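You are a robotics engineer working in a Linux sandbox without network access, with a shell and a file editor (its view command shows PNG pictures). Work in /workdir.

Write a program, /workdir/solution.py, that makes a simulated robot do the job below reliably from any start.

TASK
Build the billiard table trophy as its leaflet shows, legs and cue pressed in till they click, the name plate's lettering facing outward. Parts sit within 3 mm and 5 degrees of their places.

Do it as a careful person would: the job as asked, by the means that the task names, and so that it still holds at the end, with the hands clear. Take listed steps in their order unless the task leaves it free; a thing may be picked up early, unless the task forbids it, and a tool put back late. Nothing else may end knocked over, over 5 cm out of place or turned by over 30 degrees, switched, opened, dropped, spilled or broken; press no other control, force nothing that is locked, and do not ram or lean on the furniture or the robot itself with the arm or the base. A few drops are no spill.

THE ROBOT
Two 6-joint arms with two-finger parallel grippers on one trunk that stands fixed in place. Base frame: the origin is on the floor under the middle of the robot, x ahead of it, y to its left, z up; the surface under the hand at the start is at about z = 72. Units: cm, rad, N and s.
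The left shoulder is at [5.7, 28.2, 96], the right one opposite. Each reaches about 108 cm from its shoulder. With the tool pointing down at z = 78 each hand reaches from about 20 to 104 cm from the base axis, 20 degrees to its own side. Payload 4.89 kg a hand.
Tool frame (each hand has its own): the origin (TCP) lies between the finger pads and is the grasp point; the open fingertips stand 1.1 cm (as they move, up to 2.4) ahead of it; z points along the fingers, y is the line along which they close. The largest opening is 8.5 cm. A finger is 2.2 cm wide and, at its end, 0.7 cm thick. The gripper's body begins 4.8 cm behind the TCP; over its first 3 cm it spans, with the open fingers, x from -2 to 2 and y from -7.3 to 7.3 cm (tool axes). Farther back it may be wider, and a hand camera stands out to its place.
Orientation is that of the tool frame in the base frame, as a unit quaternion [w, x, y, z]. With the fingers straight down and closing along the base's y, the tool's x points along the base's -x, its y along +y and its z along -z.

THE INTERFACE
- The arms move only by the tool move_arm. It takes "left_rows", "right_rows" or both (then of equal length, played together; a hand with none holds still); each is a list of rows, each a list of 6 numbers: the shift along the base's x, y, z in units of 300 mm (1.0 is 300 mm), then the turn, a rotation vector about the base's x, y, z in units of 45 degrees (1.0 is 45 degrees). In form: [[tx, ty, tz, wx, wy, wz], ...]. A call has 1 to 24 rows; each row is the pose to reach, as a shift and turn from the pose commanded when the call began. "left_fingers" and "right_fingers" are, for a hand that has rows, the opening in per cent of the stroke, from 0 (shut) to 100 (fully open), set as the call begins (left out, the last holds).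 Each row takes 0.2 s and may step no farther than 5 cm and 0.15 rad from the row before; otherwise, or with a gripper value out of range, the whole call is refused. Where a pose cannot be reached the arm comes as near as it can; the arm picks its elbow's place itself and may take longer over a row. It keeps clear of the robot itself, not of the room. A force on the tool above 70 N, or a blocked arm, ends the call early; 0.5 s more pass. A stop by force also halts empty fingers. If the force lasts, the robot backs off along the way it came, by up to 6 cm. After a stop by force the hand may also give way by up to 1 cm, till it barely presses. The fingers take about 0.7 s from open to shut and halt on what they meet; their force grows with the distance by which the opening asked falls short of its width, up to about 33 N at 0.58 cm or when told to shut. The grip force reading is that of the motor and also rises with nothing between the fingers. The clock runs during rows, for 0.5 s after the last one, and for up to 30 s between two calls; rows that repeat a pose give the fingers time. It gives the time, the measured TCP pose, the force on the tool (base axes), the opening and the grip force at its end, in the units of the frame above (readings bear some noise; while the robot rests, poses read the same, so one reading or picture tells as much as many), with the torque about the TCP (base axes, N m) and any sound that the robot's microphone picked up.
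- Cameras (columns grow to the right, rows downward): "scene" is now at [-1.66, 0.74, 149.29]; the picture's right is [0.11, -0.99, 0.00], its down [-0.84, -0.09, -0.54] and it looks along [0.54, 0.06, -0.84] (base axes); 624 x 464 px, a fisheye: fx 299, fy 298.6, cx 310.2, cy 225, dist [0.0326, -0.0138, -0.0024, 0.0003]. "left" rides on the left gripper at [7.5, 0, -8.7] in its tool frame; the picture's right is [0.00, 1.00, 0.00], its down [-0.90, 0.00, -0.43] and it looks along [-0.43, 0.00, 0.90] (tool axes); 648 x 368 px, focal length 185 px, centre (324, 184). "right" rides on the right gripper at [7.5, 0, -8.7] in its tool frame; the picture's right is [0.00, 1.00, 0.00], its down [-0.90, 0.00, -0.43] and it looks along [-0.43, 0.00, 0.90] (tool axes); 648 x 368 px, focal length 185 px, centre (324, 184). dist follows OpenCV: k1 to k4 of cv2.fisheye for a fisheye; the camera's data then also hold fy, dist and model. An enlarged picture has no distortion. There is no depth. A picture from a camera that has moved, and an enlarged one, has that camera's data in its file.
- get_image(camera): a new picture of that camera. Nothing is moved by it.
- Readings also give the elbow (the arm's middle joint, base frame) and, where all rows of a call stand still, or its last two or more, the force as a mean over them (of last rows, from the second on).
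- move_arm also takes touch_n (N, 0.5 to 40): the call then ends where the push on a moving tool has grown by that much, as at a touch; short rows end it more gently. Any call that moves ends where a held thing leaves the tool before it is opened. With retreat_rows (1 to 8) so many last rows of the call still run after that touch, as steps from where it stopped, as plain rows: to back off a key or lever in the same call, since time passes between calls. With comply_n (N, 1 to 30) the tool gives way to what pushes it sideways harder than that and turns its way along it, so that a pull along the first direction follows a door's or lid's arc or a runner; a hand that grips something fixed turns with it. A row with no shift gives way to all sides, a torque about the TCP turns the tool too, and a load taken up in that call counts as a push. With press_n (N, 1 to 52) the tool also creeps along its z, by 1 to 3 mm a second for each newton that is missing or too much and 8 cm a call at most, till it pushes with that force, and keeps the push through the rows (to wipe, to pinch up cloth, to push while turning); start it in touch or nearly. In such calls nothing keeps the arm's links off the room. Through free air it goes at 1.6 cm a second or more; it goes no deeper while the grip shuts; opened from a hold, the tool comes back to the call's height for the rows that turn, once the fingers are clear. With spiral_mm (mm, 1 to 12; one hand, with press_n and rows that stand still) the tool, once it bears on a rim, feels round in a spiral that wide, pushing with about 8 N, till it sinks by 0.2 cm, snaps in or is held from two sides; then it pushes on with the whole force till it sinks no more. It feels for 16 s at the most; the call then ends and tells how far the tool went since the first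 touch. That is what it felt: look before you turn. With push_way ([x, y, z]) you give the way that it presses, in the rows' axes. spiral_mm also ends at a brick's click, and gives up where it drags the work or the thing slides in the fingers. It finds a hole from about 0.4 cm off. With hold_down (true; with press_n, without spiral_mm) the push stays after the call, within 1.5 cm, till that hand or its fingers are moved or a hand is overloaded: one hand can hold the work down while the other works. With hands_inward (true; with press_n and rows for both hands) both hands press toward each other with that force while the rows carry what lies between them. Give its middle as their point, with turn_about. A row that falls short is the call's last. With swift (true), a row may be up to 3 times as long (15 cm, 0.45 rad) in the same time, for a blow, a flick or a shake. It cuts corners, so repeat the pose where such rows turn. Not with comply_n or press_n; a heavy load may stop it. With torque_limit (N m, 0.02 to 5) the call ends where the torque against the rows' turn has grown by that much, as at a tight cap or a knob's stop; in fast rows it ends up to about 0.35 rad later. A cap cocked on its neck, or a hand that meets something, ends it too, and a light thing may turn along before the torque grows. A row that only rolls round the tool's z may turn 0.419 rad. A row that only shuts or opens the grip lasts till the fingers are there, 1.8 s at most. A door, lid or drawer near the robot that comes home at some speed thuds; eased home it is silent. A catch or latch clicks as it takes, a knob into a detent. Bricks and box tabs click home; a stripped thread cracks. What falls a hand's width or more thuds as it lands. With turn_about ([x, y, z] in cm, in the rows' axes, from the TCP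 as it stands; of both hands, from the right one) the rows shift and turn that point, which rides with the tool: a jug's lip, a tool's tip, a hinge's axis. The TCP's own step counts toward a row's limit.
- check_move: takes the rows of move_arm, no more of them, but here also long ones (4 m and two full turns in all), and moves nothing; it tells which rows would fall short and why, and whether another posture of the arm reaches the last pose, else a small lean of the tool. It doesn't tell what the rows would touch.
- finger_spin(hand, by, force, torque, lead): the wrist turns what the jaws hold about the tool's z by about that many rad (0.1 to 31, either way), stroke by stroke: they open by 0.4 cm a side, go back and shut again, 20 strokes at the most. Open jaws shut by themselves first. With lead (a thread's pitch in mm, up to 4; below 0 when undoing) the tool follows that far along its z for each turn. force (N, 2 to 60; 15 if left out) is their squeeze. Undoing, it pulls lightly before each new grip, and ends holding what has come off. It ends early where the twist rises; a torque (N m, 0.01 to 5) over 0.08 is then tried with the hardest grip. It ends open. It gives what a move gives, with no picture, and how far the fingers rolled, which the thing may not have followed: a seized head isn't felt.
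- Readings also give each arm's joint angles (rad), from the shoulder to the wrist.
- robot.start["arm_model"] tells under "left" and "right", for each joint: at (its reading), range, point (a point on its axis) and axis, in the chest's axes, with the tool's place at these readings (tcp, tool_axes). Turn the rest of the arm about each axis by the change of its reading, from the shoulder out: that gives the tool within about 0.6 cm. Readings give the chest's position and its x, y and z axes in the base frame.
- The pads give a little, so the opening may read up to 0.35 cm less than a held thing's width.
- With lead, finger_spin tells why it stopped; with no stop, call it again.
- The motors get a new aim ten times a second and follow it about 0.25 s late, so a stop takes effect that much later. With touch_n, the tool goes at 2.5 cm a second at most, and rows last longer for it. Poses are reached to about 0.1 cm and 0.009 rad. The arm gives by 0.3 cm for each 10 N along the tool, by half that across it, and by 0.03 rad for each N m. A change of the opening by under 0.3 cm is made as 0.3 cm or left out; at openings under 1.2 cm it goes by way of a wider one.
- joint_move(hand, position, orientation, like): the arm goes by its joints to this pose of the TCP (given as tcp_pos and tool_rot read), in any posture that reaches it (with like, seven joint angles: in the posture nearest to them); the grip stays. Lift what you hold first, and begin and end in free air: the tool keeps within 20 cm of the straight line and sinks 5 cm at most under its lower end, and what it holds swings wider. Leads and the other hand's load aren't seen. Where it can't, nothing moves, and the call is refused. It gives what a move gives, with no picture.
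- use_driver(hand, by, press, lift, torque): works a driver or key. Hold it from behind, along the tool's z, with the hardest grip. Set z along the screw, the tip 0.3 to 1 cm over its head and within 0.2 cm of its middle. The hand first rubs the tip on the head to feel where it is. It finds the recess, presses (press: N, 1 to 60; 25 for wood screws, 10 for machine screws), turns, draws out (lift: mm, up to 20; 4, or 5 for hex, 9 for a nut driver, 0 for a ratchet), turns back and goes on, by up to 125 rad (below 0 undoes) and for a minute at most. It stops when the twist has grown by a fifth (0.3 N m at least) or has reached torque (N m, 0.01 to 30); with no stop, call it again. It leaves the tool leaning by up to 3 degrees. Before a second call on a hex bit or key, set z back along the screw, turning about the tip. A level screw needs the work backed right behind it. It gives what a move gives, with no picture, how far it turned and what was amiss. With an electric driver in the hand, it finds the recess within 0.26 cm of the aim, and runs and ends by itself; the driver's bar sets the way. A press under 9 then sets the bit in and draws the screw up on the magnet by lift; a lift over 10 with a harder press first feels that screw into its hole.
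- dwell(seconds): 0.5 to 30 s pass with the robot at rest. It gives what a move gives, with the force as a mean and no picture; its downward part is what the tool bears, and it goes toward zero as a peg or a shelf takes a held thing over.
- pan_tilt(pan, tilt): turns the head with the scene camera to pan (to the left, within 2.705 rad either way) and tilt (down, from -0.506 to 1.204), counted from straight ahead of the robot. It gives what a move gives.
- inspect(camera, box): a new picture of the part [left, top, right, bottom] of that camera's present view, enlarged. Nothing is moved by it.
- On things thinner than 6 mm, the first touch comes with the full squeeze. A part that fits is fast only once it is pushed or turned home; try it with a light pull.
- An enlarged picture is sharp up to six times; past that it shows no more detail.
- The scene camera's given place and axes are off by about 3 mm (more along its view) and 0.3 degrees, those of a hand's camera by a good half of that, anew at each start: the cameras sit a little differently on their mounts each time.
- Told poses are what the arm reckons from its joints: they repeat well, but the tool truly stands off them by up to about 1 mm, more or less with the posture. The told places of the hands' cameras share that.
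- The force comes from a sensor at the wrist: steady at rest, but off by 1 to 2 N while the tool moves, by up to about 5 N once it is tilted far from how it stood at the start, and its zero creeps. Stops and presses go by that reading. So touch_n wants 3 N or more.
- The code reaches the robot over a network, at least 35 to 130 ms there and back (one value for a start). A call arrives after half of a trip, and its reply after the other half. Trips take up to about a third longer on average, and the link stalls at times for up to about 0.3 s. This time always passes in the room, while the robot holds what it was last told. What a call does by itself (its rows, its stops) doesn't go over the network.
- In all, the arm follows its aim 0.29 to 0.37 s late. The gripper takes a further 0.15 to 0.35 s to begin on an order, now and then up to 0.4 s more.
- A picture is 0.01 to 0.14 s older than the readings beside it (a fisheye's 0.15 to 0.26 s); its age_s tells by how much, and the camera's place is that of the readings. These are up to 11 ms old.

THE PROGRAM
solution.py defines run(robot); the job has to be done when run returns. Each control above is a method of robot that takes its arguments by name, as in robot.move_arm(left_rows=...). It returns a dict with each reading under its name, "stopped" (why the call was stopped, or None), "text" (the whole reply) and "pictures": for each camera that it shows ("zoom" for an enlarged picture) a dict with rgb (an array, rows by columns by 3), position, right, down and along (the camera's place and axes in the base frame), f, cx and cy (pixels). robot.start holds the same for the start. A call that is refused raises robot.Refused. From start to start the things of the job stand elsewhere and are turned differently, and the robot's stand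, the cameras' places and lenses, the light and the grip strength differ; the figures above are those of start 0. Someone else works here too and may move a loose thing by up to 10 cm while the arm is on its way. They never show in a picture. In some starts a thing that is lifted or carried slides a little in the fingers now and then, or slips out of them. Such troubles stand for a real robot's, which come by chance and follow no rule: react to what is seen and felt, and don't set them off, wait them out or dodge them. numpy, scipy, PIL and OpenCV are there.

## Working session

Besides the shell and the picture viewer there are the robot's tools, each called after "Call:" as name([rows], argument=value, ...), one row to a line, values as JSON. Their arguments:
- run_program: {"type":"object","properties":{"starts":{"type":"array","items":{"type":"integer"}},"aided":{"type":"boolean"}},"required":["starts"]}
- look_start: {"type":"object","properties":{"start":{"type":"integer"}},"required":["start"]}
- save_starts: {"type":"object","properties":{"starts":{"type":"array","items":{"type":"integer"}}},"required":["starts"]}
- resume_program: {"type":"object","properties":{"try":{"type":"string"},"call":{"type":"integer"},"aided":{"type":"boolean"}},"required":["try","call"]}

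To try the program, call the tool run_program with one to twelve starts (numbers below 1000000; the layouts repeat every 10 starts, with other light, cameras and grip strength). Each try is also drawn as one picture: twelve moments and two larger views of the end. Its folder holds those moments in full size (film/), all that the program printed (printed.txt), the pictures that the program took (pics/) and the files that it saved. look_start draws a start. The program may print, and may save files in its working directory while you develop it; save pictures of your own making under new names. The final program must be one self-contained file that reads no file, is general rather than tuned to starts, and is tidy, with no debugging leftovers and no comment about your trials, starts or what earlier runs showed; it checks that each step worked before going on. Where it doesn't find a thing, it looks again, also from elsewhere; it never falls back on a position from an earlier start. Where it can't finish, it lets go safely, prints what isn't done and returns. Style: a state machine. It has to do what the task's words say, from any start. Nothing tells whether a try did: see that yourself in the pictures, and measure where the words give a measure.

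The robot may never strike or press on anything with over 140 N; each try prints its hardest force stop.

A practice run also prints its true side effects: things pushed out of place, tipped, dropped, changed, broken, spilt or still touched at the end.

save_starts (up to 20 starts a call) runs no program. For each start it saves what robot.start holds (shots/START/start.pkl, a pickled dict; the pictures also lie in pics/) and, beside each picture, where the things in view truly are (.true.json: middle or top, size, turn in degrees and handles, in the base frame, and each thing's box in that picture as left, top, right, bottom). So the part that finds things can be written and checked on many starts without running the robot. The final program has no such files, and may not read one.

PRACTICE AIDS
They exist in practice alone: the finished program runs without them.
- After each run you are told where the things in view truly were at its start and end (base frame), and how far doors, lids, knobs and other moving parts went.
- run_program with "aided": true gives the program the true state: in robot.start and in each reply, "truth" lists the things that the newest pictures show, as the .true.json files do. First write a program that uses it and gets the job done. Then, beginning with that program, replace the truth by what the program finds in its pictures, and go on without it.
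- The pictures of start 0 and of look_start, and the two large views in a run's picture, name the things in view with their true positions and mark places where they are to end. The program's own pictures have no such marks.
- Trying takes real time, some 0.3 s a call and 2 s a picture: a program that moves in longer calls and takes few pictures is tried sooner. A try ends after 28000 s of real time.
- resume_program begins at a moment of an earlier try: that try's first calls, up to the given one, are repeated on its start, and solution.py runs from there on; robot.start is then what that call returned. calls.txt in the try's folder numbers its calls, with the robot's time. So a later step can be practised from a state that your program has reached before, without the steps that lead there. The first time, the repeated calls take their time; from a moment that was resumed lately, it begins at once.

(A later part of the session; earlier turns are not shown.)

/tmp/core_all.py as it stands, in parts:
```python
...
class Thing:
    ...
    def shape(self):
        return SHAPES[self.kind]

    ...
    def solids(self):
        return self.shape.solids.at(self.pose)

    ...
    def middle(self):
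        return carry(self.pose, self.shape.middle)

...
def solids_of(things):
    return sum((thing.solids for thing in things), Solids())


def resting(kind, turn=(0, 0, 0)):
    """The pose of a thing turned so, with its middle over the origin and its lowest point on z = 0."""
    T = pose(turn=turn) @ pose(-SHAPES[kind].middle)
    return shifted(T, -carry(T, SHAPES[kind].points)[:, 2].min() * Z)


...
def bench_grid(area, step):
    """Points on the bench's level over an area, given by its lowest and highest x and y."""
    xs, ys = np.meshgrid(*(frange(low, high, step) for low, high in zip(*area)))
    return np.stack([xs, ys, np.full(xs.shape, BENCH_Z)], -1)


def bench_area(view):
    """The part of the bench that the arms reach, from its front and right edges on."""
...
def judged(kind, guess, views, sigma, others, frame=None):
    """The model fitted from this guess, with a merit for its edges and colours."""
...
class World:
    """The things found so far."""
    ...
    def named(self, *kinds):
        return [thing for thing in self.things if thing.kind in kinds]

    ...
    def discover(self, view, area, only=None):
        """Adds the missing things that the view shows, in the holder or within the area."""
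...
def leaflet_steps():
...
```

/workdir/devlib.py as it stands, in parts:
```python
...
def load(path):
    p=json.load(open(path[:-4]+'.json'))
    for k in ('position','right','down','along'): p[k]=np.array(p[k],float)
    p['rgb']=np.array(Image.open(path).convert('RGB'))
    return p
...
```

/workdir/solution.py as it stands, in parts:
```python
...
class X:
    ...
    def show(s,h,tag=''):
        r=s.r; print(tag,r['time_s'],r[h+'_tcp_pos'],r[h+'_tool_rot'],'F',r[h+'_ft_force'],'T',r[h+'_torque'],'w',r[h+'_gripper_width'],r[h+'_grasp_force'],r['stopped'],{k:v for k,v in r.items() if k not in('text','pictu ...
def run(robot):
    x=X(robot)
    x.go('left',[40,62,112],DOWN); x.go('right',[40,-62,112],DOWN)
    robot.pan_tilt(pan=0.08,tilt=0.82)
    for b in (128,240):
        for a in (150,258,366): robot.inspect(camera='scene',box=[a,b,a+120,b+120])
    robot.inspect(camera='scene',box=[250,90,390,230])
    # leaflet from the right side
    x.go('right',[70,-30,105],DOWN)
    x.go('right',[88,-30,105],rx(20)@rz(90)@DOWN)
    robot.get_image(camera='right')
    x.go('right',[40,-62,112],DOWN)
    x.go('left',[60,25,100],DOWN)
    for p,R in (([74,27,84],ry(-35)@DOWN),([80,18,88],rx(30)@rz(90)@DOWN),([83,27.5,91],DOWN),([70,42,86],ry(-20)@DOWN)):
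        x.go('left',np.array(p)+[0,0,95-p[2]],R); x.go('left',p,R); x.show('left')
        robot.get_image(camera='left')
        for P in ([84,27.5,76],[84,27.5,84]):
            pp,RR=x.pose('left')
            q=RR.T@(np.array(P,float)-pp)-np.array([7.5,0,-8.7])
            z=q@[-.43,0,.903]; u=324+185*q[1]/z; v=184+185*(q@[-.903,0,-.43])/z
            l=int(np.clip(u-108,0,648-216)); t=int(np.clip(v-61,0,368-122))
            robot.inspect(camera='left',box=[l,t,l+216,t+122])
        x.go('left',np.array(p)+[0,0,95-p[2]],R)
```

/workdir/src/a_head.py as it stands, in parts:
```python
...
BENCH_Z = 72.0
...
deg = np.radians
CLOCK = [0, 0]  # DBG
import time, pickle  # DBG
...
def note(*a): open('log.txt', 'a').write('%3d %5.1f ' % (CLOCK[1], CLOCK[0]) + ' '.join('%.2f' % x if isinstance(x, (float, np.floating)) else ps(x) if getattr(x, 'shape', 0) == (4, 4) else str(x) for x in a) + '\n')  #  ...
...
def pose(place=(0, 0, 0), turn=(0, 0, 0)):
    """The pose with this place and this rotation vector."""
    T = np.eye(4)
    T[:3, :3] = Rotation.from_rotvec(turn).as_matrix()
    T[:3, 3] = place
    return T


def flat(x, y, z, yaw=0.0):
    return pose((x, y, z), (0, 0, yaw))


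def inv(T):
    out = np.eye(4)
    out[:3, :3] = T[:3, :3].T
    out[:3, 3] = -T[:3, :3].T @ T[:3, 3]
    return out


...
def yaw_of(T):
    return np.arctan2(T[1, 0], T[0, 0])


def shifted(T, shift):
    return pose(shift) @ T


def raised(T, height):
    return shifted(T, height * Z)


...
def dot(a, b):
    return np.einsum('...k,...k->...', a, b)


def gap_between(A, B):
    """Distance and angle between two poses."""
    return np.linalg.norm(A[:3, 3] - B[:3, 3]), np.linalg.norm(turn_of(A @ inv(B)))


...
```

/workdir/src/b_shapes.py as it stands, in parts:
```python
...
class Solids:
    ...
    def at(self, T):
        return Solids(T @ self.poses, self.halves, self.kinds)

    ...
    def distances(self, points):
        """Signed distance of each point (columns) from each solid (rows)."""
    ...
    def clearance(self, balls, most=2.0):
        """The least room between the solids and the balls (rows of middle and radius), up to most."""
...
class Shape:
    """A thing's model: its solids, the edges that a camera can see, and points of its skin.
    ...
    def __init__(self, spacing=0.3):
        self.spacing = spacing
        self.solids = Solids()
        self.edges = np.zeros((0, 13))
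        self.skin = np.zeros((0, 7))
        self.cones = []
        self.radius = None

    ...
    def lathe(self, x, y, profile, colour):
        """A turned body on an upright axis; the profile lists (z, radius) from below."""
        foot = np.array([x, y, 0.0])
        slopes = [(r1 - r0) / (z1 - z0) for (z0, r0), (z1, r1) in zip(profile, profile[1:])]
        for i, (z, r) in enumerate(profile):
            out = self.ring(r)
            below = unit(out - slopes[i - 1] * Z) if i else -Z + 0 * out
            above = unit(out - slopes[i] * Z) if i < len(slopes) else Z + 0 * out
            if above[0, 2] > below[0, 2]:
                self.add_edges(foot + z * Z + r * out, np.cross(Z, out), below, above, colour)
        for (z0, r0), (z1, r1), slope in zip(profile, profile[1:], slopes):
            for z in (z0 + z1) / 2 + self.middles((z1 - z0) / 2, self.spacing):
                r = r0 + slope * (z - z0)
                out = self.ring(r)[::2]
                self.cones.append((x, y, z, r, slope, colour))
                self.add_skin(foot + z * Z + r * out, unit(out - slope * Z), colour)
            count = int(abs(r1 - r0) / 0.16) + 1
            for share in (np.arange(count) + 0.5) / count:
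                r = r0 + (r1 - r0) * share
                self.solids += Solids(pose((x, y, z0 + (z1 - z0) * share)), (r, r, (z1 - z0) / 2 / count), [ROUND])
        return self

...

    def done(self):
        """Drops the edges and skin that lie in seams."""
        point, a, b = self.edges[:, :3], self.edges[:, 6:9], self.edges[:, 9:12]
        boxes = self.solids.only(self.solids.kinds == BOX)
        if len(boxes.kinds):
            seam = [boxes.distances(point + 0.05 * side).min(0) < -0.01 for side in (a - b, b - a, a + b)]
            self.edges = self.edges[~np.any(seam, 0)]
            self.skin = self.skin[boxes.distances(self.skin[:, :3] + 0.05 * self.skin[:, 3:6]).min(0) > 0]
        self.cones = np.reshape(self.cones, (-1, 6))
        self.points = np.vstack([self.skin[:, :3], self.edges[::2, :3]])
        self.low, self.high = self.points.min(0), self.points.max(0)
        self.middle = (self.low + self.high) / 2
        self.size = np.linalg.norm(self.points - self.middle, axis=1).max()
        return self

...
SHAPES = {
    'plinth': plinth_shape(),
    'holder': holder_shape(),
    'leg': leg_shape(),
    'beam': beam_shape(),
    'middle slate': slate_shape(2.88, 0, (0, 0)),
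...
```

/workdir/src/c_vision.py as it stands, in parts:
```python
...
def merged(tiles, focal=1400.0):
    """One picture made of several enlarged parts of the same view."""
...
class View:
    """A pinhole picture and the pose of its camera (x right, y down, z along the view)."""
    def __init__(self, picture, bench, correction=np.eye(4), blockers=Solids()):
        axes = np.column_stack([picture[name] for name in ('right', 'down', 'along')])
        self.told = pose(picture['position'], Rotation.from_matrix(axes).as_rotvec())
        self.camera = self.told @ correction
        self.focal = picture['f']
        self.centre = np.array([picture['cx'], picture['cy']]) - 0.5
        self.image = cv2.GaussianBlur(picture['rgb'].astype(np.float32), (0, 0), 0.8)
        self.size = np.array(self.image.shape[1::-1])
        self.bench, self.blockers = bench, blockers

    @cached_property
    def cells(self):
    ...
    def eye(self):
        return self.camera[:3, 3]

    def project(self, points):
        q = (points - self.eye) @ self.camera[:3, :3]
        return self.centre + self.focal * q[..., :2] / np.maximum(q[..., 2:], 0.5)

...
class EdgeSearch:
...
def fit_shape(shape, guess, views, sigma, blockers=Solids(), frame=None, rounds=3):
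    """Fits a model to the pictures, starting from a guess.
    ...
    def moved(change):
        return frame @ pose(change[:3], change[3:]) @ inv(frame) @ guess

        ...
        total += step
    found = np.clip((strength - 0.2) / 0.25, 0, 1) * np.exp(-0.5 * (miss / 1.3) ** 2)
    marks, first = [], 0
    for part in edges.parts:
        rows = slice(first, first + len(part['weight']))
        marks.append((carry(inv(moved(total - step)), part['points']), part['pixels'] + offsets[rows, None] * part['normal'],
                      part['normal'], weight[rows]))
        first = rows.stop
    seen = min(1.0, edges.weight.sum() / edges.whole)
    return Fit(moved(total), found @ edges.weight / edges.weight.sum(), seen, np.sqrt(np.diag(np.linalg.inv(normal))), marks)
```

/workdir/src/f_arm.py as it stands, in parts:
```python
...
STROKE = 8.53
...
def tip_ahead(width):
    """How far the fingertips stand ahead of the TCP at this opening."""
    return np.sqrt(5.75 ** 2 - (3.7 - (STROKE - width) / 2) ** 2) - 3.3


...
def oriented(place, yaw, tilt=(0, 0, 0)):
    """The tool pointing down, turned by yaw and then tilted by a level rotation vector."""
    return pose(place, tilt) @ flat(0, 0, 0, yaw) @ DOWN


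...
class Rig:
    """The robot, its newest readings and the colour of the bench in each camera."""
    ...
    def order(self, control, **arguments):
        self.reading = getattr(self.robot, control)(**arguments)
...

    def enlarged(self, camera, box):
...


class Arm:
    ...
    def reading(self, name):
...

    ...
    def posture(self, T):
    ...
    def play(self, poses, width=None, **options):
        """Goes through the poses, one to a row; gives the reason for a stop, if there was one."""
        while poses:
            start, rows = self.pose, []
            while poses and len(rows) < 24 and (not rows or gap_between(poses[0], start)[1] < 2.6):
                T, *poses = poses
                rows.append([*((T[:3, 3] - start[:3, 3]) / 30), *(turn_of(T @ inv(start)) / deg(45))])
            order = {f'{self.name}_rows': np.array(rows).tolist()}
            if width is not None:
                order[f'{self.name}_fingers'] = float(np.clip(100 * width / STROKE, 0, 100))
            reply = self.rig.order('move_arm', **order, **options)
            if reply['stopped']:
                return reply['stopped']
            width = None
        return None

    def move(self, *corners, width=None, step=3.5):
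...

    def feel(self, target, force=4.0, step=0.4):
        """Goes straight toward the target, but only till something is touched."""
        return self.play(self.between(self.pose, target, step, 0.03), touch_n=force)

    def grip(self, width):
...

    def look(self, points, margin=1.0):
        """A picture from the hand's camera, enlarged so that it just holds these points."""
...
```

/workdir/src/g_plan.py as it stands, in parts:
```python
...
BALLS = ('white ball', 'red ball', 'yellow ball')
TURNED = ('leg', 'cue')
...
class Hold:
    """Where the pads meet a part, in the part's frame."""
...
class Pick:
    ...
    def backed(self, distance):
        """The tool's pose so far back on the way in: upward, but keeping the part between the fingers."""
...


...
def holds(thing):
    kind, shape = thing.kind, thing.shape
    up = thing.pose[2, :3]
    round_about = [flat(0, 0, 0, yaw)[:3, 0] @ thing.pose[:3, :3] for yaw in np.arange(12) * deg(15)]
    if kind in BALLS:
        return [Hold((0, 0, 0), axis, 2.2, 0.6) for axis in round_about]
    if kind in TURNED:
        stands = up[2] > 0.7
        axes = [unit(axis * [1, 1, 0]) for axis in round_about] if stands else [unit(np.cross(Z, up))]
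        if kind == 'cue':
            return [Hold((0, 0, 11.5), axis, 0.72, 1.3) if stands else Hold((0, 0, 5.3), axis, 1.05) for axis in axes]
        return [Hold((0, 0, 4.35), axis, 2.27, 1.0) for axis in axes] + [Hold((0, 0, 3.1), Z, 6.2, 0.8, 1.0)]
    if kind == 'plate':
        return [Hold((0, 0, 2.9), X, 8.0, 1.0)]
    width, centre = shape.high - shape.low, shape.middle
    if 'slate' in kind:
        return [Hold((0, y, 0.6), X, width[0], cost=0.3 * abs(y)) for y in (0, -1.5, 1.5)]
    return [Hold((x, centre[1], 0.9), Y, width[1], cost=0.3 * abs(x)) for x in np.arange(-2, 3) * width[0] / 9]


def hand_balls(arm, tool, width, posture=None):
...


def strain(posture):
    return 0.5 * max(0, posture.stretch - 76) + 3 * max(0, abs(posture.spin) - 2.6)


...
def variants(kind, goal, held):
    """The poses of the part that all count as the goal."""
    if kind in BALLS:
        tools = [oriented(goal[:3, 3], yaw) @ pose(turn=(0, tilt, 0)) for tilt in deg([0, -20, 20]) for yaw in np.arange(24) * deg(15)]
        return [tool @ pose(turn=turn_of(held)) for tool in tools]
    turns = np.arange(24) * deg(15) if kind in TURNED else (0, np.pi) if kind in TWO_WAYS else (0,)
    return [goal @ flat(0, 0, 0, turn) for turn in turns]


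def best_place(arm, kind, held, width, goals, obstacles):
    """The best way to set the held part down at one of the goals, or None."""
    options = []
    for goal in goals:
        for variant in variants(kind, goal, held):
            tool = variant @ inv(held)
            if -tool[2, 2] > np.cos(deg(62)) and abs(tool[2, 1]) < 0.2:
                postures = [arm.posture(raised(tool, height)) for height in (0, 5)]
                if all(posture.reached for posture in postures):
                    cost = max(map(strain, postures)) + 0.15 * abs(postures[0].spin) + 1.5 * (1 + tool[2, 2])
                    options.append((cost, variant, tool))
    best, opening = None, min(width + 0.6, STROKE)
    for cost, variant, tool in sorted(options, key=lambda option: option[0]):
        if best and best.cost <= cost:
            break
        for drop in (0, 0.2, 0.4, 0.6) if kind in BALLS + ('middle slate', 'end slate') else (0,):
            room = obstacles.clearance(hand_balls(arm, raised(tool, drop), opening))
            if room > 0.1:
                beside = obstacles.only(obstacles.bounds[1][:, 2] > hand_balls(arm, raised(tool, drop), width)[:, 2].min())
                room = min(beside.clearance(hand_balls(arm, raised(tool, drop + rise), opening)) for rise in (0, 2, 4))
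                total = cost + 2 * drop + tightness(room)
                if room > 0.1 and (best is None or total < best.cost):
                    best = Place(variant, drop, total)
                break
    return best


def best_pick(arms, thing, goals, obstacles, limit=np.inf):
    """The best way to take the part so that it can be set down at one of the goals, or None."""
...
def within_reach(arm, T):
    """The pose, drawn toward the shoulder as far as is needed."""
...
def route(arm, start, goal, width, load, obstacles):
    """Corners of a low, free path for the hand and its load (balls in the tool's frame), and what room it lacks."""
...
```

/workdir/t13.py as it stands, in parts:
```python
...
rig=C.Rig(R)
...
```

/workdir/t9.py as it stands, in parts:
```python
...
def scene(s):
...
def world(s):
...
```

```bash
cd /workdir; cat > build.sh <<'EOF'
#!/bin/sh
# build.sh [final]
cd /workdir
if [ "$1" = final ]; then cat src/*.py | grep -v '# DBG$' > solution.py; else cat src/*.py > solution.py; fi
python3 -m py_compile solution.py && wc -l solution.py
EOF
chmod +x build.sh
python3 - <<'EOF'
import re
def sub(f,a,b,n=1):
    s=open(f).read(); assert s.count(a)>=1,(f,a); open(f,'w').write(s.replace(a,b) if n==0 else s.replace(a,b,n))
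# compound shape
sub('src/b_shapes.py','''    def done(self):
''','''    def add(self, other, T):
        """Takes in another model, standing upright at this pose."""
        for name, ways in (('edges', (3, 6, 9)), ('skin', (3,)), ('cones', ())):
            rows = getattr(other, name).copy()
            rows[:, :3] = carry(T, rows[:, :3])
            for k in ways:
                rows[:, k:k + 3] = rows[:, k:k + 3] @ T[:3, :3].T
            setattr(self, name, np.vstack([getattr(self, name), rows]))
        self.solids += other.solids.at(T)
        return self

    def done(self):
''')
sub('src/b_shapes.py','self.cones = []','self.cones = np.zeros((0, 6))')
sub('src/b_shapes.py','self.cones.append((x, y, z, r, slope, colour))','self.cones = np.vstack([self.cones, (x, y, z, r, slope, colour)])')
sub('src/b_shapes.py','        self.cones = np.reshape(self.cones, (-1, 6))\n','')
# view ids for debugging
sub('src/c_vision.py','''        self.bench, self.blockers = bench, blockers
''','''        self.bench, self.blockers = bench, blockers
        self.id = CLOCK[1]  # DBG
''')
sub('src/c_vision.py','''    seen = min(1.0, edges.weight.sum() / edges.whole)
''','''    seen = min(1.0, edges.weight.sum() / edges.whole)
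    if views[0].focal != 1400: pickle.dump(dict(call=CLOCK[1], views=[(v.id, v.camera, v.bench, vars(v.blockers)) for v in views], kind=next((k for k, s in SHAPES.items() if s is shape), getattr(shape, 'tag', '?')), guess=guess, pose=moved(total), sigma=sigma, frame=frame, blockers=vars(blockers)), open('fits.pkl', 'ab')) if KEEP[0] else 0  # DBG
''')
sub('src/a_head.py','CLOCK = [0, 0]  # DBG','CLOCK, KEEP = [0, 0], [0]  # DBG')
# balls: release a little beside and above the hole
sub('src/g_plan.py',"return [Hold((0, 0, 0), axis, 2.2, 0.6) for axis in round_about]","return [Hold((0, 0, 0), axis, 2.2, 0.55) for axis in round_about]")
sub('src/g_plan.py','''        tools = [oriented(goal[:3, 3], yaw) @ pose(turn=(0, tilt, 0)) for tilt in deg([0, -20, 20]) for yaw in np.arange(24) * deg(15)]
''','''        ways = product(yaw_of(goal) + np.arange(8) * deg(45), deg([0, -20, 20]), (0, -0.25, 0.25))
        tools = [oriented(goal[:3, 3], yaw) @ pose((0, beside, 0), (0, tilt, 0)) for yaw, tilt, beside in ways]
''')
sub('src/g_plan.py','''                    options.append((cost, variant, tool))
    best, opening = None, min(width + 0.6, STROKE)
''','''                    options.append((cost + np.linalg.norm(variant[:3, 3] - goal[:3, 3]), variant, tool))
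    best, opening = None, released(width)
''')
sub('src/g_plan.py','''        for drop in (0, 0.2, 0.4, 0.6) if kind in BALLS + ('middle slate', 'end slate') else (0,):
''','''        for drop in (0.25, 0.4, 0.55, 0.7) if kind in BALLS else (0, 0.2, 0.4, 0.6) if 'slate' in kind else (0,):
''')
sub('src/g_plan.py','''def strain(posture):''','''def released(width):
    """The opening at which the fingers are clear of a part this wide."""
    return min(width + 0.5, STROKE)


def strain(posture):''')
EOF
cat > src/i_build.py <<'EOF'
# ---------------------------------------------------------------------------- the job

class State(Enum):
    SURVEY = auto()         # find the things with the head's camera
    CALIBRATE = auto()      # measure how the hands' cameras sit
    CHOOSE = auto()         # plan the next part's grip, or clear the way for it
    SEARCH = auto()         # look for a missing part with a hand's camera
    APPROACH = auto()       # measure the part from close by
    GRASP = auto()
    CARRY = auto()
    ALIGN = auto()          # measure the held part against the work
    INSERT = auto()
    RELEASE = auto()
    PRESS = auto()
    CHECK = auto()          # measure the part in its place
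    REVIEW = auto()         # look over the whole trophy
    DONE = auto()


HEAD_AIM = (0.08, 0.82)
SURVEY_TILES = [(90, 60, 470, 440)] + [(u, v, u + 124, v + 124) for v in (240, 128) for u in (126, 354, 240)]
MOST_FAILURES = 8
HELD_SIGMA = np.array([0.4, 0.08, 0.4, 0.015, 0.08, 0.015])


class Builder:
    def __init__(self, robot):
        self.rig, self.world, self.steps = Rig(robot), World(), leaflet_steps()
        self.scene_error = np.eye(4)
        self.work_shape = SHAPES['plinth']
        self.pick = self.place = None
        self.aside = False

    def run(self):
        state = State.SURVEY
        while state is not State.DONE:
            note('==', state.name, self.step.name if self.step else '')  # DBG
            state = getattr(self, state.name.lower())()
            if self.step and self.step.failures > MOST_FAILURES:
                state = State.DONE
        self.finish()

    # what is known

    @property
    def step(self):
        return next((step for step in self.steps if step.part is None), None)

    @property
    def arm(self):
        return self.pick.arm

    @property
    def plinth(self):
        return self.world.named('plinth')[0]

    @property
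    def work(self):
        return [self.plinth] + [step.part for step in self.steps if step.part]

    @property
    def goal(self):
        return self.plinth.pose @ self.step.seat

    def loose(self, *kinds):
        kinds = kinds or {step.kind for step in self.steps}
        return [thing for thing in self.world.named(*kinds) if thing not in self.work]

    def failed(self, why, state):
        print(f'{self.step.name}: {why}')
        note('!!', why)  # DBG
        self.step.failures += 1
        return state

    def move_work(self, plinth_pose):
        change = plinth_pose @ inv(self.plinth.pose)
        for thing in self.work:
            thing.pose = change @ thing.pose
        if self.place and not self.aside:
            self.place.goal = change @ self.place.goal

    def measure_work(self, views, *left_out):
        blockers = solids_of(self.world.but(*self.work, *left_out))
        fit = fit_shape(self.work_shape, self.plinth.pose, views, [0.3, 0.3, 0.08, 0.003, 0.003, 0.012], blockers)
        note('  work', fit.pose, 'q', fit.quality, 'seen', fit.seen, 'moved', (inv(self.plinth.pose) @ fit.pose), fit.error[:3])  # DBG
        if fit.quality > 0.4:
            self.move_work(fit.pose)
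        return fit.quality > 0.4

    def measure_held(self, views, sigma=HELD_SIGMA):
        pick, tool = self.pick, self.arm.pose
        pick.thing.pose = tool @ pick.held
        frame = tool @ pose((0, 0, tip_ahead(pick.width) - 0.6))
        found = judged(pick.thing.kind, pick.thing.pose, views, sigma, self.world.but(pick.thing), frame)
        note('  held', found.kind, 'merit', found.merit, 'seen', found.seen, 'change', inv(frame) @ found.pose @ inv(pick.thing.pose) @ frame)  # DBG
        if found.merit > 0.2:
            pick.thing.pose, pick.held = found.pose, inv(tool) @ found.pose
        return found.merit > 0.2

    # ways through the air

    def travel(self, arm, goal, width=None, load=None):
        """Takes the hand to the goal over all that is in the way; gives the reason for a stop."""
        for other in self.rig.arms:
            if other is not arm and gap_between(other.pose, other.parked)[0] > 2:
                self.park(other)
        return self.follow(arm, goal, width, load)

    def follow(self, arm, goal, width=None, load=None):
        balls = np.zeros((0, 4)) if load is None else Shape.rows(carry(self.pick.held, load.shape.points[::3]), [0])
        corners, lack = route(arm, arm.pose, goal, max(arm.width, width or 0), balls, self.world.obstacles(load))
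        note('  route', len(corners), 'top', max(c[2, 3] for c in corners), 'lack', lack, goal)  # DBG
        return arm.move(*corners, width=width)

    def park(self, arm):
        return self.follow(arm, arm.parked)

    def lookout(self, arm, tool, width, way=Z):
        """The tool's pose, drawn back till the hand is well clear."""
        obstacles = self.world.obstacles()
        for distance in range(20):
            T = within_reach(arm, shifted(tool, distance * way))
            if obstacles.clearance(hand_balls(arm, T, width)) > 1.2:
                break
        return T

    # the states

    def survey(self):
        for arm in self.rig.arms:
            self.park(arm) if self.world.things else arm.move(raised(arm.pose, arm.parked[2, 3] - arm.pose[2, 3]), arm.parked)
        self.rig.order('pan_tilt', pan=HEAD_AIM[0], tilt=HEAD_AIM[1])
        self.rig.order('dwell', seconds=0.5)
        tiles = [self.rig.enlarged('scene', box) for box in SURVEY_TILES]
        self.scene = View(merged(tiles), self.rig.bench['scene'], self.scene_error)
        if not self.world.things:
            self.world.area = bench_area(self.scene)
        self.world.discover(self.scene, self.world.area)
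        for t in self.world.things: note('  ', t.kind, t.pose, t.merit)  # DBG
        KEEP[0] = 1  # DBG
        if not self.world.named('plinth'):
            return self.failed('the plinth is not to be seen', State.SURVEY)
        return State.CHOOSE if all(arm.calibrated for arm in self.rig.arms) else State.CALIBRATE

    def calibrate(self):
        before = self.plinth.middle
        for arm in self.rig.arms:
            views, fits = [], []
            for spin, tilt, height in ((0, 0, 11), (-110, 0, 13), (110, 0, 13), (0, -25, 9)):
                yaw = arm.posture(oriented(self.plinth.middle, 0)).spin
                tool = oriented(self.plinth.middle, deg(spin) - yaw) @ pose(turn=(0, deg(tilt), 0)) @ pose((2, 0, -height))
                self.travel(arm, self.lookout(arm, tool, STROKE), STROKE)
                view = arm.look(self.plinth.points)
                fit = fit_shape(SHAPES['plinth'], self.plinth.pose, [view], [0.6, 0.6, 0.3, 0.006, 0.006, 0.02],
                                solids_of(self.world.but(self.plinth)))
                note('  cal', arm.pose, fit.pose, fit.quality, fit.seen)  # DBG
                if fit.quality > 0.4:
                    views.append(view)
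                    fits.append(fit)
            if len(fits) < 3:
                self.world.things.remove(self.plinth)
                return self.failed('the plinth has moved', State.SURVEY)
            arm.camera_error, self.plinth.pose = camera_error(views, fits)
            arm.calibrated = self.plinth.exact = True
            note('  camera', arm.name, arm.camera_error, inv(arm.pose) @ views[-1].told, inv(arm.pose) @ views[-1].told @ arm.camera_error, self.plinth.pose)  # DBG
        shift = pose((self.plinth.middle - before) * [1, 1, 0])
        self.scene_error = inv(self.scene.told) @ shift @ self.scene.camera
        for thing in self.world.but(self.plinth):
            thing.pose = shift @ thing.pose
        return State.CHOOSE

    def choose(self):
        if self.step is None:
            return State.REVIEW
        self.place, self.aside = None, False
        parts = self.loose(self.step.kind)
        if not parts:
            return self.failed('not found', State.SURVEY if self.step.failures % 2 else State.SEARCH)
        self.pick = self.cheapest(parts, [self.goal])
        if self.pick is None:
            self.aside = True
            self.pick = self.clearing(parts)
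        if self.pick is None:
            return self.failed('no free grip', State.SEARCH)
        note('  pick', self.arm.name, self.pick.thing.kind, self.pick.tool, 'cost', self.pick.cost, 'aside' * self.aside)  # DBG
        return State.APPROACH

    def cheapest(self, parts, goals, arms=None, *left_out):
        best = None
        for part in parts:
            obstacles = self.world.obstacles(part, *left_out)
            best = best_pick(arms or self.rig.arms, part, goals or self.spare_places(part), obstacles,
                             best.cost if best else np.inf) or best
        return best

    def clearing(self, parts):
        """A pick that frees one of the parts: of a loose thing in its way, or of itself."""
        for part in parts:
            for other in self.loose():
                close = other is not part and other.kind not in ('cue', 'plate') and other.solids.distances(part.points).min() < 3
                pick = close and self.cheapest([part], [self.goal], None, other) and self.cheapest([other], None)
                if pick:
                    return pick
        return self.cheapest(parts, None)

    def spare_places(self, thing):
        """Poses for the thing on free parts of the bench."""
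        places = bench_grid([self.world.area[0] + 12, (80, 45)], 4.0).reshape(-1, 3)
        room = solids_of(self.world.but(thing)).distances(places + Z).min(0)
        fitness = np.minimum(room, thing.shape.size + 6) - 0.04 * np.linalg.norm(places - thing.middle, axis=1)
        rest = resting(thing.kind, LYING if thing.kind in TURNED else UPRIGHT)
        return [flat(*places[fitness.argmax()], yaw) @ rest for yaw in np.arange(8) * deg(45)]

    def search(self):
        return State.SURVEY

    def approach(self):
        pick, arm, thing = self.pick, self.arm, self.pick.thing
        if self.travel(arm, self.lookout(arm, pick.backed(6), pick.opening), pick.opening):
            return self.failed('stopped on the way', State.SURVEY)
        views = [arm.look(thing.points, 1.5), arm.look(thing.points, 8)]
        for other in [thing] + self.world.but(thing, *self.work):
            if other.solids.distances(thing.points).min() < 6 and other.shape.size < 16:
                sigma = np.array([0.5, 0.5, 0.25, 0.02, 0.02, 0.6 / other.shape.size])
                found = judged(other.kind, other.pose, views, sigma, self.world.but(other))
                note('  near', other.kind, found.pose, 'merit', found.merit, 'seen', found.seen, 'moved', found.middle - other.middle)  # DBG
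                if found.merit > 0.35:
                    other.pose, other.merit, other.exact = found.pose, found.merit, True
                elif other is thing:
                    self.world.things.remove(thing)
                    area = thing.middle[:2] + [[-13], [13]]
                    self.world.discover(arm.look(bench_grid(area, 13).reshape(-1, 3)), area, [thing.kind])
                    return self.failed('not where it was', State.CHOOSE)
        self.pick = self.cheapest([thing], None if self.aside else [self.goal], [arm])
        if self.pick is None:
            return State.CHOOSE
        note('  pick', self.pick.tool, 'cost', self.pick.cost, 'open', self.pick.opening)  # DBG
        return State.GRASP

    def grasp(self):
        pick, arm = self.pick, self.arm
        stop = self.travel(arm, pick.backed(4.5), pick.opening) or arm.feel(pick.backed(1.5), step=0.4)
        if not stop:
            arm.settle(pick.backed(1.5))
            stop = arm.feel(pick.tool)
        note('  down', stop, inv(pick.tool) @ arm.pose)  # DBG
        if gap_between(arm.pose, pick.tool)[0] < 0.3:
            arm.grip(0)
            note('  width', arm.width, pick.width, arm.reading('grasp_force'), arm.reading('ft_force'))  # DBG
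            if abs(arm.width + 0.1 - pick.width) < 0.35:
                pick.held = inv(arm.pose) @ pick.tool @ pick.held
                pick.held[1, 3] = (inv(pick.tool) @ pick.thing.pose)[1, 3]
                return State.CARRY
            arm.grip(pick.opening)
        arm.move(pick.backed(2), pick.backed(4.5), step=1.0)
        return self.failed('no grip', State.APPROACH)

    def holding(self):
        return self.arm.width > self.pick.width - 0.5

    def lost(self):
        self.world.things.remove(self.pick.thing)
        return self.failed('slipped out', State.SURVEY)

    def carry(self):
        pick, arm, thing = self.pick, self.arm, self.pick.thing
        arm.move(raised(arm.pose, 2.5), step=0.5)
        if not self.holding():
            return self.lost()
        self.measure_held([arm.look(carry(arm.pose @ pick.held, thing.shape.points), 1.5)])
        goals = self.spare_places(thing) if self.aside else [self.goal]
        self.place = best_place(arm, thing.kind, pick.held, pick.width, goals, self.world.obstacles(thing))
        if self.place is None:
            return self.failed('no place', State.DONE)
        note('  place', self.place.tool(pick.held), 'drop', self.place.drop, 'cost', self.place.cost)  # DBG
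        self.travel(arm, self.place.tool(pick.held, self.entry + 1.5), load=thing)
        if not self.holding():
            return self.lost()
        return State.INSERT if self.aside else State.ALIGN

    @property
    def entry(self):
        return 0 if self.aside else self.step.entry

    def gauge(self):
        """Measures the held part and the work in the same pictures."""
        thing = self.pick.thing
        thing.pose = self.arm.pose @ self.pick.held
        near = np.vstack([thing.points, carry(self.goal, thing.shape.points)])
        views = [self.arm.look(near, 1.0), self.arm.look(np.vstack([near, self.plinth.points]), 0.5)]
        return self.measure_held(views) & self.measure_work(views)

    def align(self):
        for _ in range(3):
            self.gauge()
            target = self.place.tool(self.pick.held, self.entry + 0.5)
            miss = self.misfit(self.pick.thing.pose, self.place.goal)
            note('  miss', miss)  # DBG
            self.arm.move(raised(target, max(0, self.arm.pose[2, 3] - target[2, 3])), target, step=0.5)
            self.arm.settle(target)
            if not self.holding():
                return self.lost()
            if np.abs(miss[:, :2]).max() < 0.1:
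                break
        return State.INSERT

    def misfit(self, T, goal):
        """How far each of the part's marks is from its place."""
        return carry(T, self.step.marks) - carry(goal, self.step.marks)

    def insert(self):
        arm, held, place = self.arm, self.pick.held, self.place
        stop = arm.feel(place.tool(held, place.drop if place.drop else -0.3), 5.0)
        left = (arm.pose @ held)[2, 3] - place.goal[2, 3] - place.drop
        note('  insert', stop, 'left', left, inv(place.goal) @ arm.pose @ held, arm.reading('ft_force'))  # DBG
        if self.aside:
            return State.RELEASE
        if self.step.clicks and left < self.entry - 0.25:
            r = self.rig.order('move_arm', **{f'{arm.name}_rows': [[0] * 6] * 10}, press_n=50, push_way=[0, 0, -1])
            note('  pressed', r['text'][:100], inv(place.goal) @ arm.pose @ held, arm.reading('ft_force'))  # DBG
            self.gauge()  # DBG
            note('  miss', self.misfit(self.pick.thing.pose, place.goal))  # DBG
            return State.RELEASE
        if left < 0.15:
            return State.RELEASE
        self.gauge()
        note('  miss', self.misfit(self.pick.thing.pose, place.goal))  # DBG
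        arm.move(raised(arm.pose, self.entry + 0.5 - left), step=0.3)
        return self.failed('does not go in', State.ALIGN)

    def release(self):
        pick, arm = self.pick, self.arm
        pick.thing.pose = self.place.goal
        arm.grip(released(pick.width))
        note('  opened', arm.width, arm.reading('ft_force'))  # DBG
        arm.move(raised(arm.pose, 4.5), step=0.6)
        return State.CHOOSE if self.aside else State.CHECK

    def check(self):
        step, thing, arm = self.step, self.pick.thing, self.arm
        arm.move(self.lookout(arm, raised(arm.pose, 1.5), STROKE), width=STROKE)
        views = [arm.look(thing.points, 1.5), arm.look(np.vstack([thing.points, self.plinth.points]), 0.5)]
        self.measure_work(views)
        found = judged(thing.kind, thing.pose, views, [0.2, 0.2, 0.25, 0.03, 0.03, 0.02], self.world.but(thing))
        note('  placed', inv(self.place.goal) @ found.pose, 'merit', found.merit, self.misfit(found.pose, self.place.goal).ravel())  # DBG
        thing.pose = self.goal
        step.part = thing
        if thing.kind not in BALLS:
            self.work_shape = Shape().add(self.work_shape, np.eye(4)).add(thing.shape, step.seat).done()
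            self.work_shape.tag = self.steps.index(step)  # DBG
        return State.CHOOSE

    def review(self):
        return State.DONE

    def finish(self):
        for arm in self.rig.arms:
            self.park(arm)
        missing = [step.name for step in self.steps if step.part is None]
        print('Not done: ' + ', '.join(missing) if missing else 'The trophy is built.')


def run(robot):
    Builder(robot).run()
EOF
python3 - <<'EOF'
def sub(f,a,b,n=1):
    s=open(f).read(); assert s.count(a)>=1,(f,a); open(f,'w').write(s.replace(a,b) if n==0 else s.replace(a,b,n))
sub('/workdir/src/f_arm.py','''    def feel(self, target, force=4.0, step=0.4):
''','''    def settle(self, target):
        """Takes out what the joints' friction has left of a move."""
        for _ in range(3):
            distance, angle = gap_between(self.pose, target)
            note('    settle', inv(target) @ self.pose)  # DBG
            if (distance < 0.04 and angle < 0.005) or self.play([target] * 2):
                break

    def feel(self, target, force=4.0, step=0.2):
''')
s=open('/workdir/src/c_vision.py').read()
s+='''def camera_error(views, fits):
    """How a hand's camera truly sits, and the plinth's pose, from the plinth's edges in several views."""
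    start = fits[0].pose
    sigma = np.array([0.2] * 3 + [0.004] * 3 + [1, 1, 0.05, 0.002, 0.002, 0.1] + [0.03] * 3 * len(views))
    start = flat(*start[:2, 3], BENCH_Z, yaw_of(start))

    def misses(values):
        error, plinth, drifts = pose(*values[:6].reshape(2, 3)), start @ pose(*values[6:12].reshape(2, 3)), values[12:].reshape(-1, 3)
        rows = [values / sigma]
        for view, fit, drift in zip(views, fits, drifts):
            points, pixels, normals, weights = fit.marks[0]
            view.camera = shifted(view.told, drift) @ error
            rows.append(dot(view.project(carry(plinth, points)) - pixels, normals) * np.sqrt(60 * weights / weights.sum()) / 0.5)
        return np.concatenate(rows)

    values = least_squares(misses, 0 * sigma, x_scale=sigma).x
    note('  drifts', values[12:], 'cost', np.sum(misses(values) ** 2))  # DBG
    return pose(*values[:6].reshape(2, 3)), start @ pose(*values[6:12].reshape(2, 3))


'''
open('/workdir/src/c_vision.py','w').write(s)
EOF
export OMP_NUM_THREADS=1; python3 t13.py 0 2 3; ./build.sh
```

```text
0  | le l0.5 t45 | le l0.6 t45 | le l4.1 t31 | le l6.8 t46 | be l0.7 t0 | be r0.4 t0 | en l1.2 t0 | en r1.1 t12 | mi l1.5 t0 d0.6 | sh l0.7 t0 | sh r0.7 t0 | lo r0.9 t12 | lo r0.3 t0 | wh l3.6 t0 d0.6 (4s) | re l1.5 t12 d0.2 | ye l3.6 t0 d0.6 | cu l0.3 t1 | pl l0.7 t12
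2  | le l0.5 t45 | le l0.6 t45 | le l0.7 t45 | le l6.1 t39 | be r0.2 t0 | be r0.7 t0 | en r0.8 t0 | en l0.5 t0 | middle slate NONE [80. -2. 72.] | sh r0.1 t0 | sh r0.1 t0 | lo r0.2 t0 | lo r0.2 t0 | wh l8.5 t48 d0.4 | re r1.0 t0 d0.2 | ye l3.8 t0 d0.6 | cu l0.1 t1 | pl l0.7 t12
3  | le l0.5 t45 | le l0.8 t45 | le l6.8 t39 | le l7.1 t46 | be r0.3 t0 | be r0.5 t0 | en r0.5 t0 | end slate NONE [86. 13. 72.] | mi l2.1 t0 d0.6 | sh r0.1 t0 | sh r0.3 t0 | lo r0.7 t0 | lo r0.3 t0 | wh l4.2 t12 d0.6 | re l0.8 t0 d0.2 | ye l4.0 t0 d0.6 | cu l0.1 t1 | pl l0.6 t12
1743 solution.py
```

Call:
run_program(starts=[0])

```text
start 0: the program ran to its end; ended at 338 s after 190 calls; force stops 1, the hardest at 70 N; side effects: none; picture: runs/009_start0/film.png
truly, at the start (base frame, cm): marble trophy plinth middle [69.5, 10.7, 73.3], turned -89.0 degrees; pinned trophy beam middle [50.9, -12.8, 73.9], turned 172.0 degrees; end slate middle [85.8, 18.6, 72.4], turned -85.0 degrees; short cushion rail middle [89.7, -15.3, 72.7], turned -171.0 degrees; long cushion rail middle [83.2, -15.6, 72.7], turned -84.0 degrees; pinned trophy beam middle [51.3, -0.5, 73.9], turned 47.0 degrees; end slate middle [85.1, -0.7, 72.4], turned -91.0 degrees; short cushion rail middle [65.1, -10.2, 72.7], turned -162.0 degrees; long cushion rail middle [75.2, -16.2, 72.7], turned -108.0 degrees; middle slate middle [85.0, 9.7, 72.4], turned -90.0 degrees; white trophy ball middle [56.3, 18.4, 73.1], turned 32.0 degrees; red trophy ball middle [87.3, 47.1, 73.1], turned -170.0 degrees; yellow trophy ball middle [75.9, 29.5, 74.9], turned -114.0 degrees; brass name plate middle [79.8, 32.5, 74.3], turned -90.0 degrees; turned trophy leg middle [64.4, 42.7, 73.1], turned 62.0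 degrees; turned trophy leg middle [49.3, 32.4, 73.1], turned 145.0 degrees
truly, at the end (base frame, cm): marble trophy plinth middle [69.5, 10.7, 73.3], turned -89.0 degrees; pinned trophy beam middle [50.9, -12.8, 73.9], turned 172.0 degrees; end slate middle [85.8, 18.6, 72.4], turned -85.0 degrees; short cushion rail middle [89.7, -15.3, 72.7], turned -171.0 degrees; long cushion rail middle [83.2, -15.6, 72.7], turned -84.0 degrees; pinned trophy beam middle [51.3, -0.5, 73.9], turned 47.0 degrees; end slate middle [85.1, -0.7, 72.4], turned -91.0 degrees; short cushion rail middle [65.1, -10.2, 72.7], turned -162.0 degrees; long cushion rail middle [75.2, -16.2, 72.7], turned -108.0 degrees; middle slate middle [85.0, 9.7, 72.4], turned -90.0 degrees; white trophy ball middle [56.3, 18.4, 73.1], turned 32.0 degrees; red trophy ball middle [87.3, 47.1, 73.1], turned -170.0 degrees; yellow trophy ball middle [75.9, 29.5, 74.9], turned -114.0 degrees; brass name plate middle [79.8, 32.5, 74.3], turned -90.0 degrees; turned trophy leg middle [64.4, 42.7, 73.1], turned 62.0 degrees; turned trophy leg middle [75.1, 17.3, 76.5], turned 174.0 degrees
front right leg: not found
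front right leg: not where it was
front right leg: not found
front right leg: not where it was
front right leg: not found
front right leg: not where it was
front right leg: not found
front right leg: not where it was
front right leg: not found
Not done: front right leg, rear beam, front beam, left slate, right slate, middle slate, left rail, right rail, rear rail, front rail, white ball, red ball, yellow ball, cue, name plate
```

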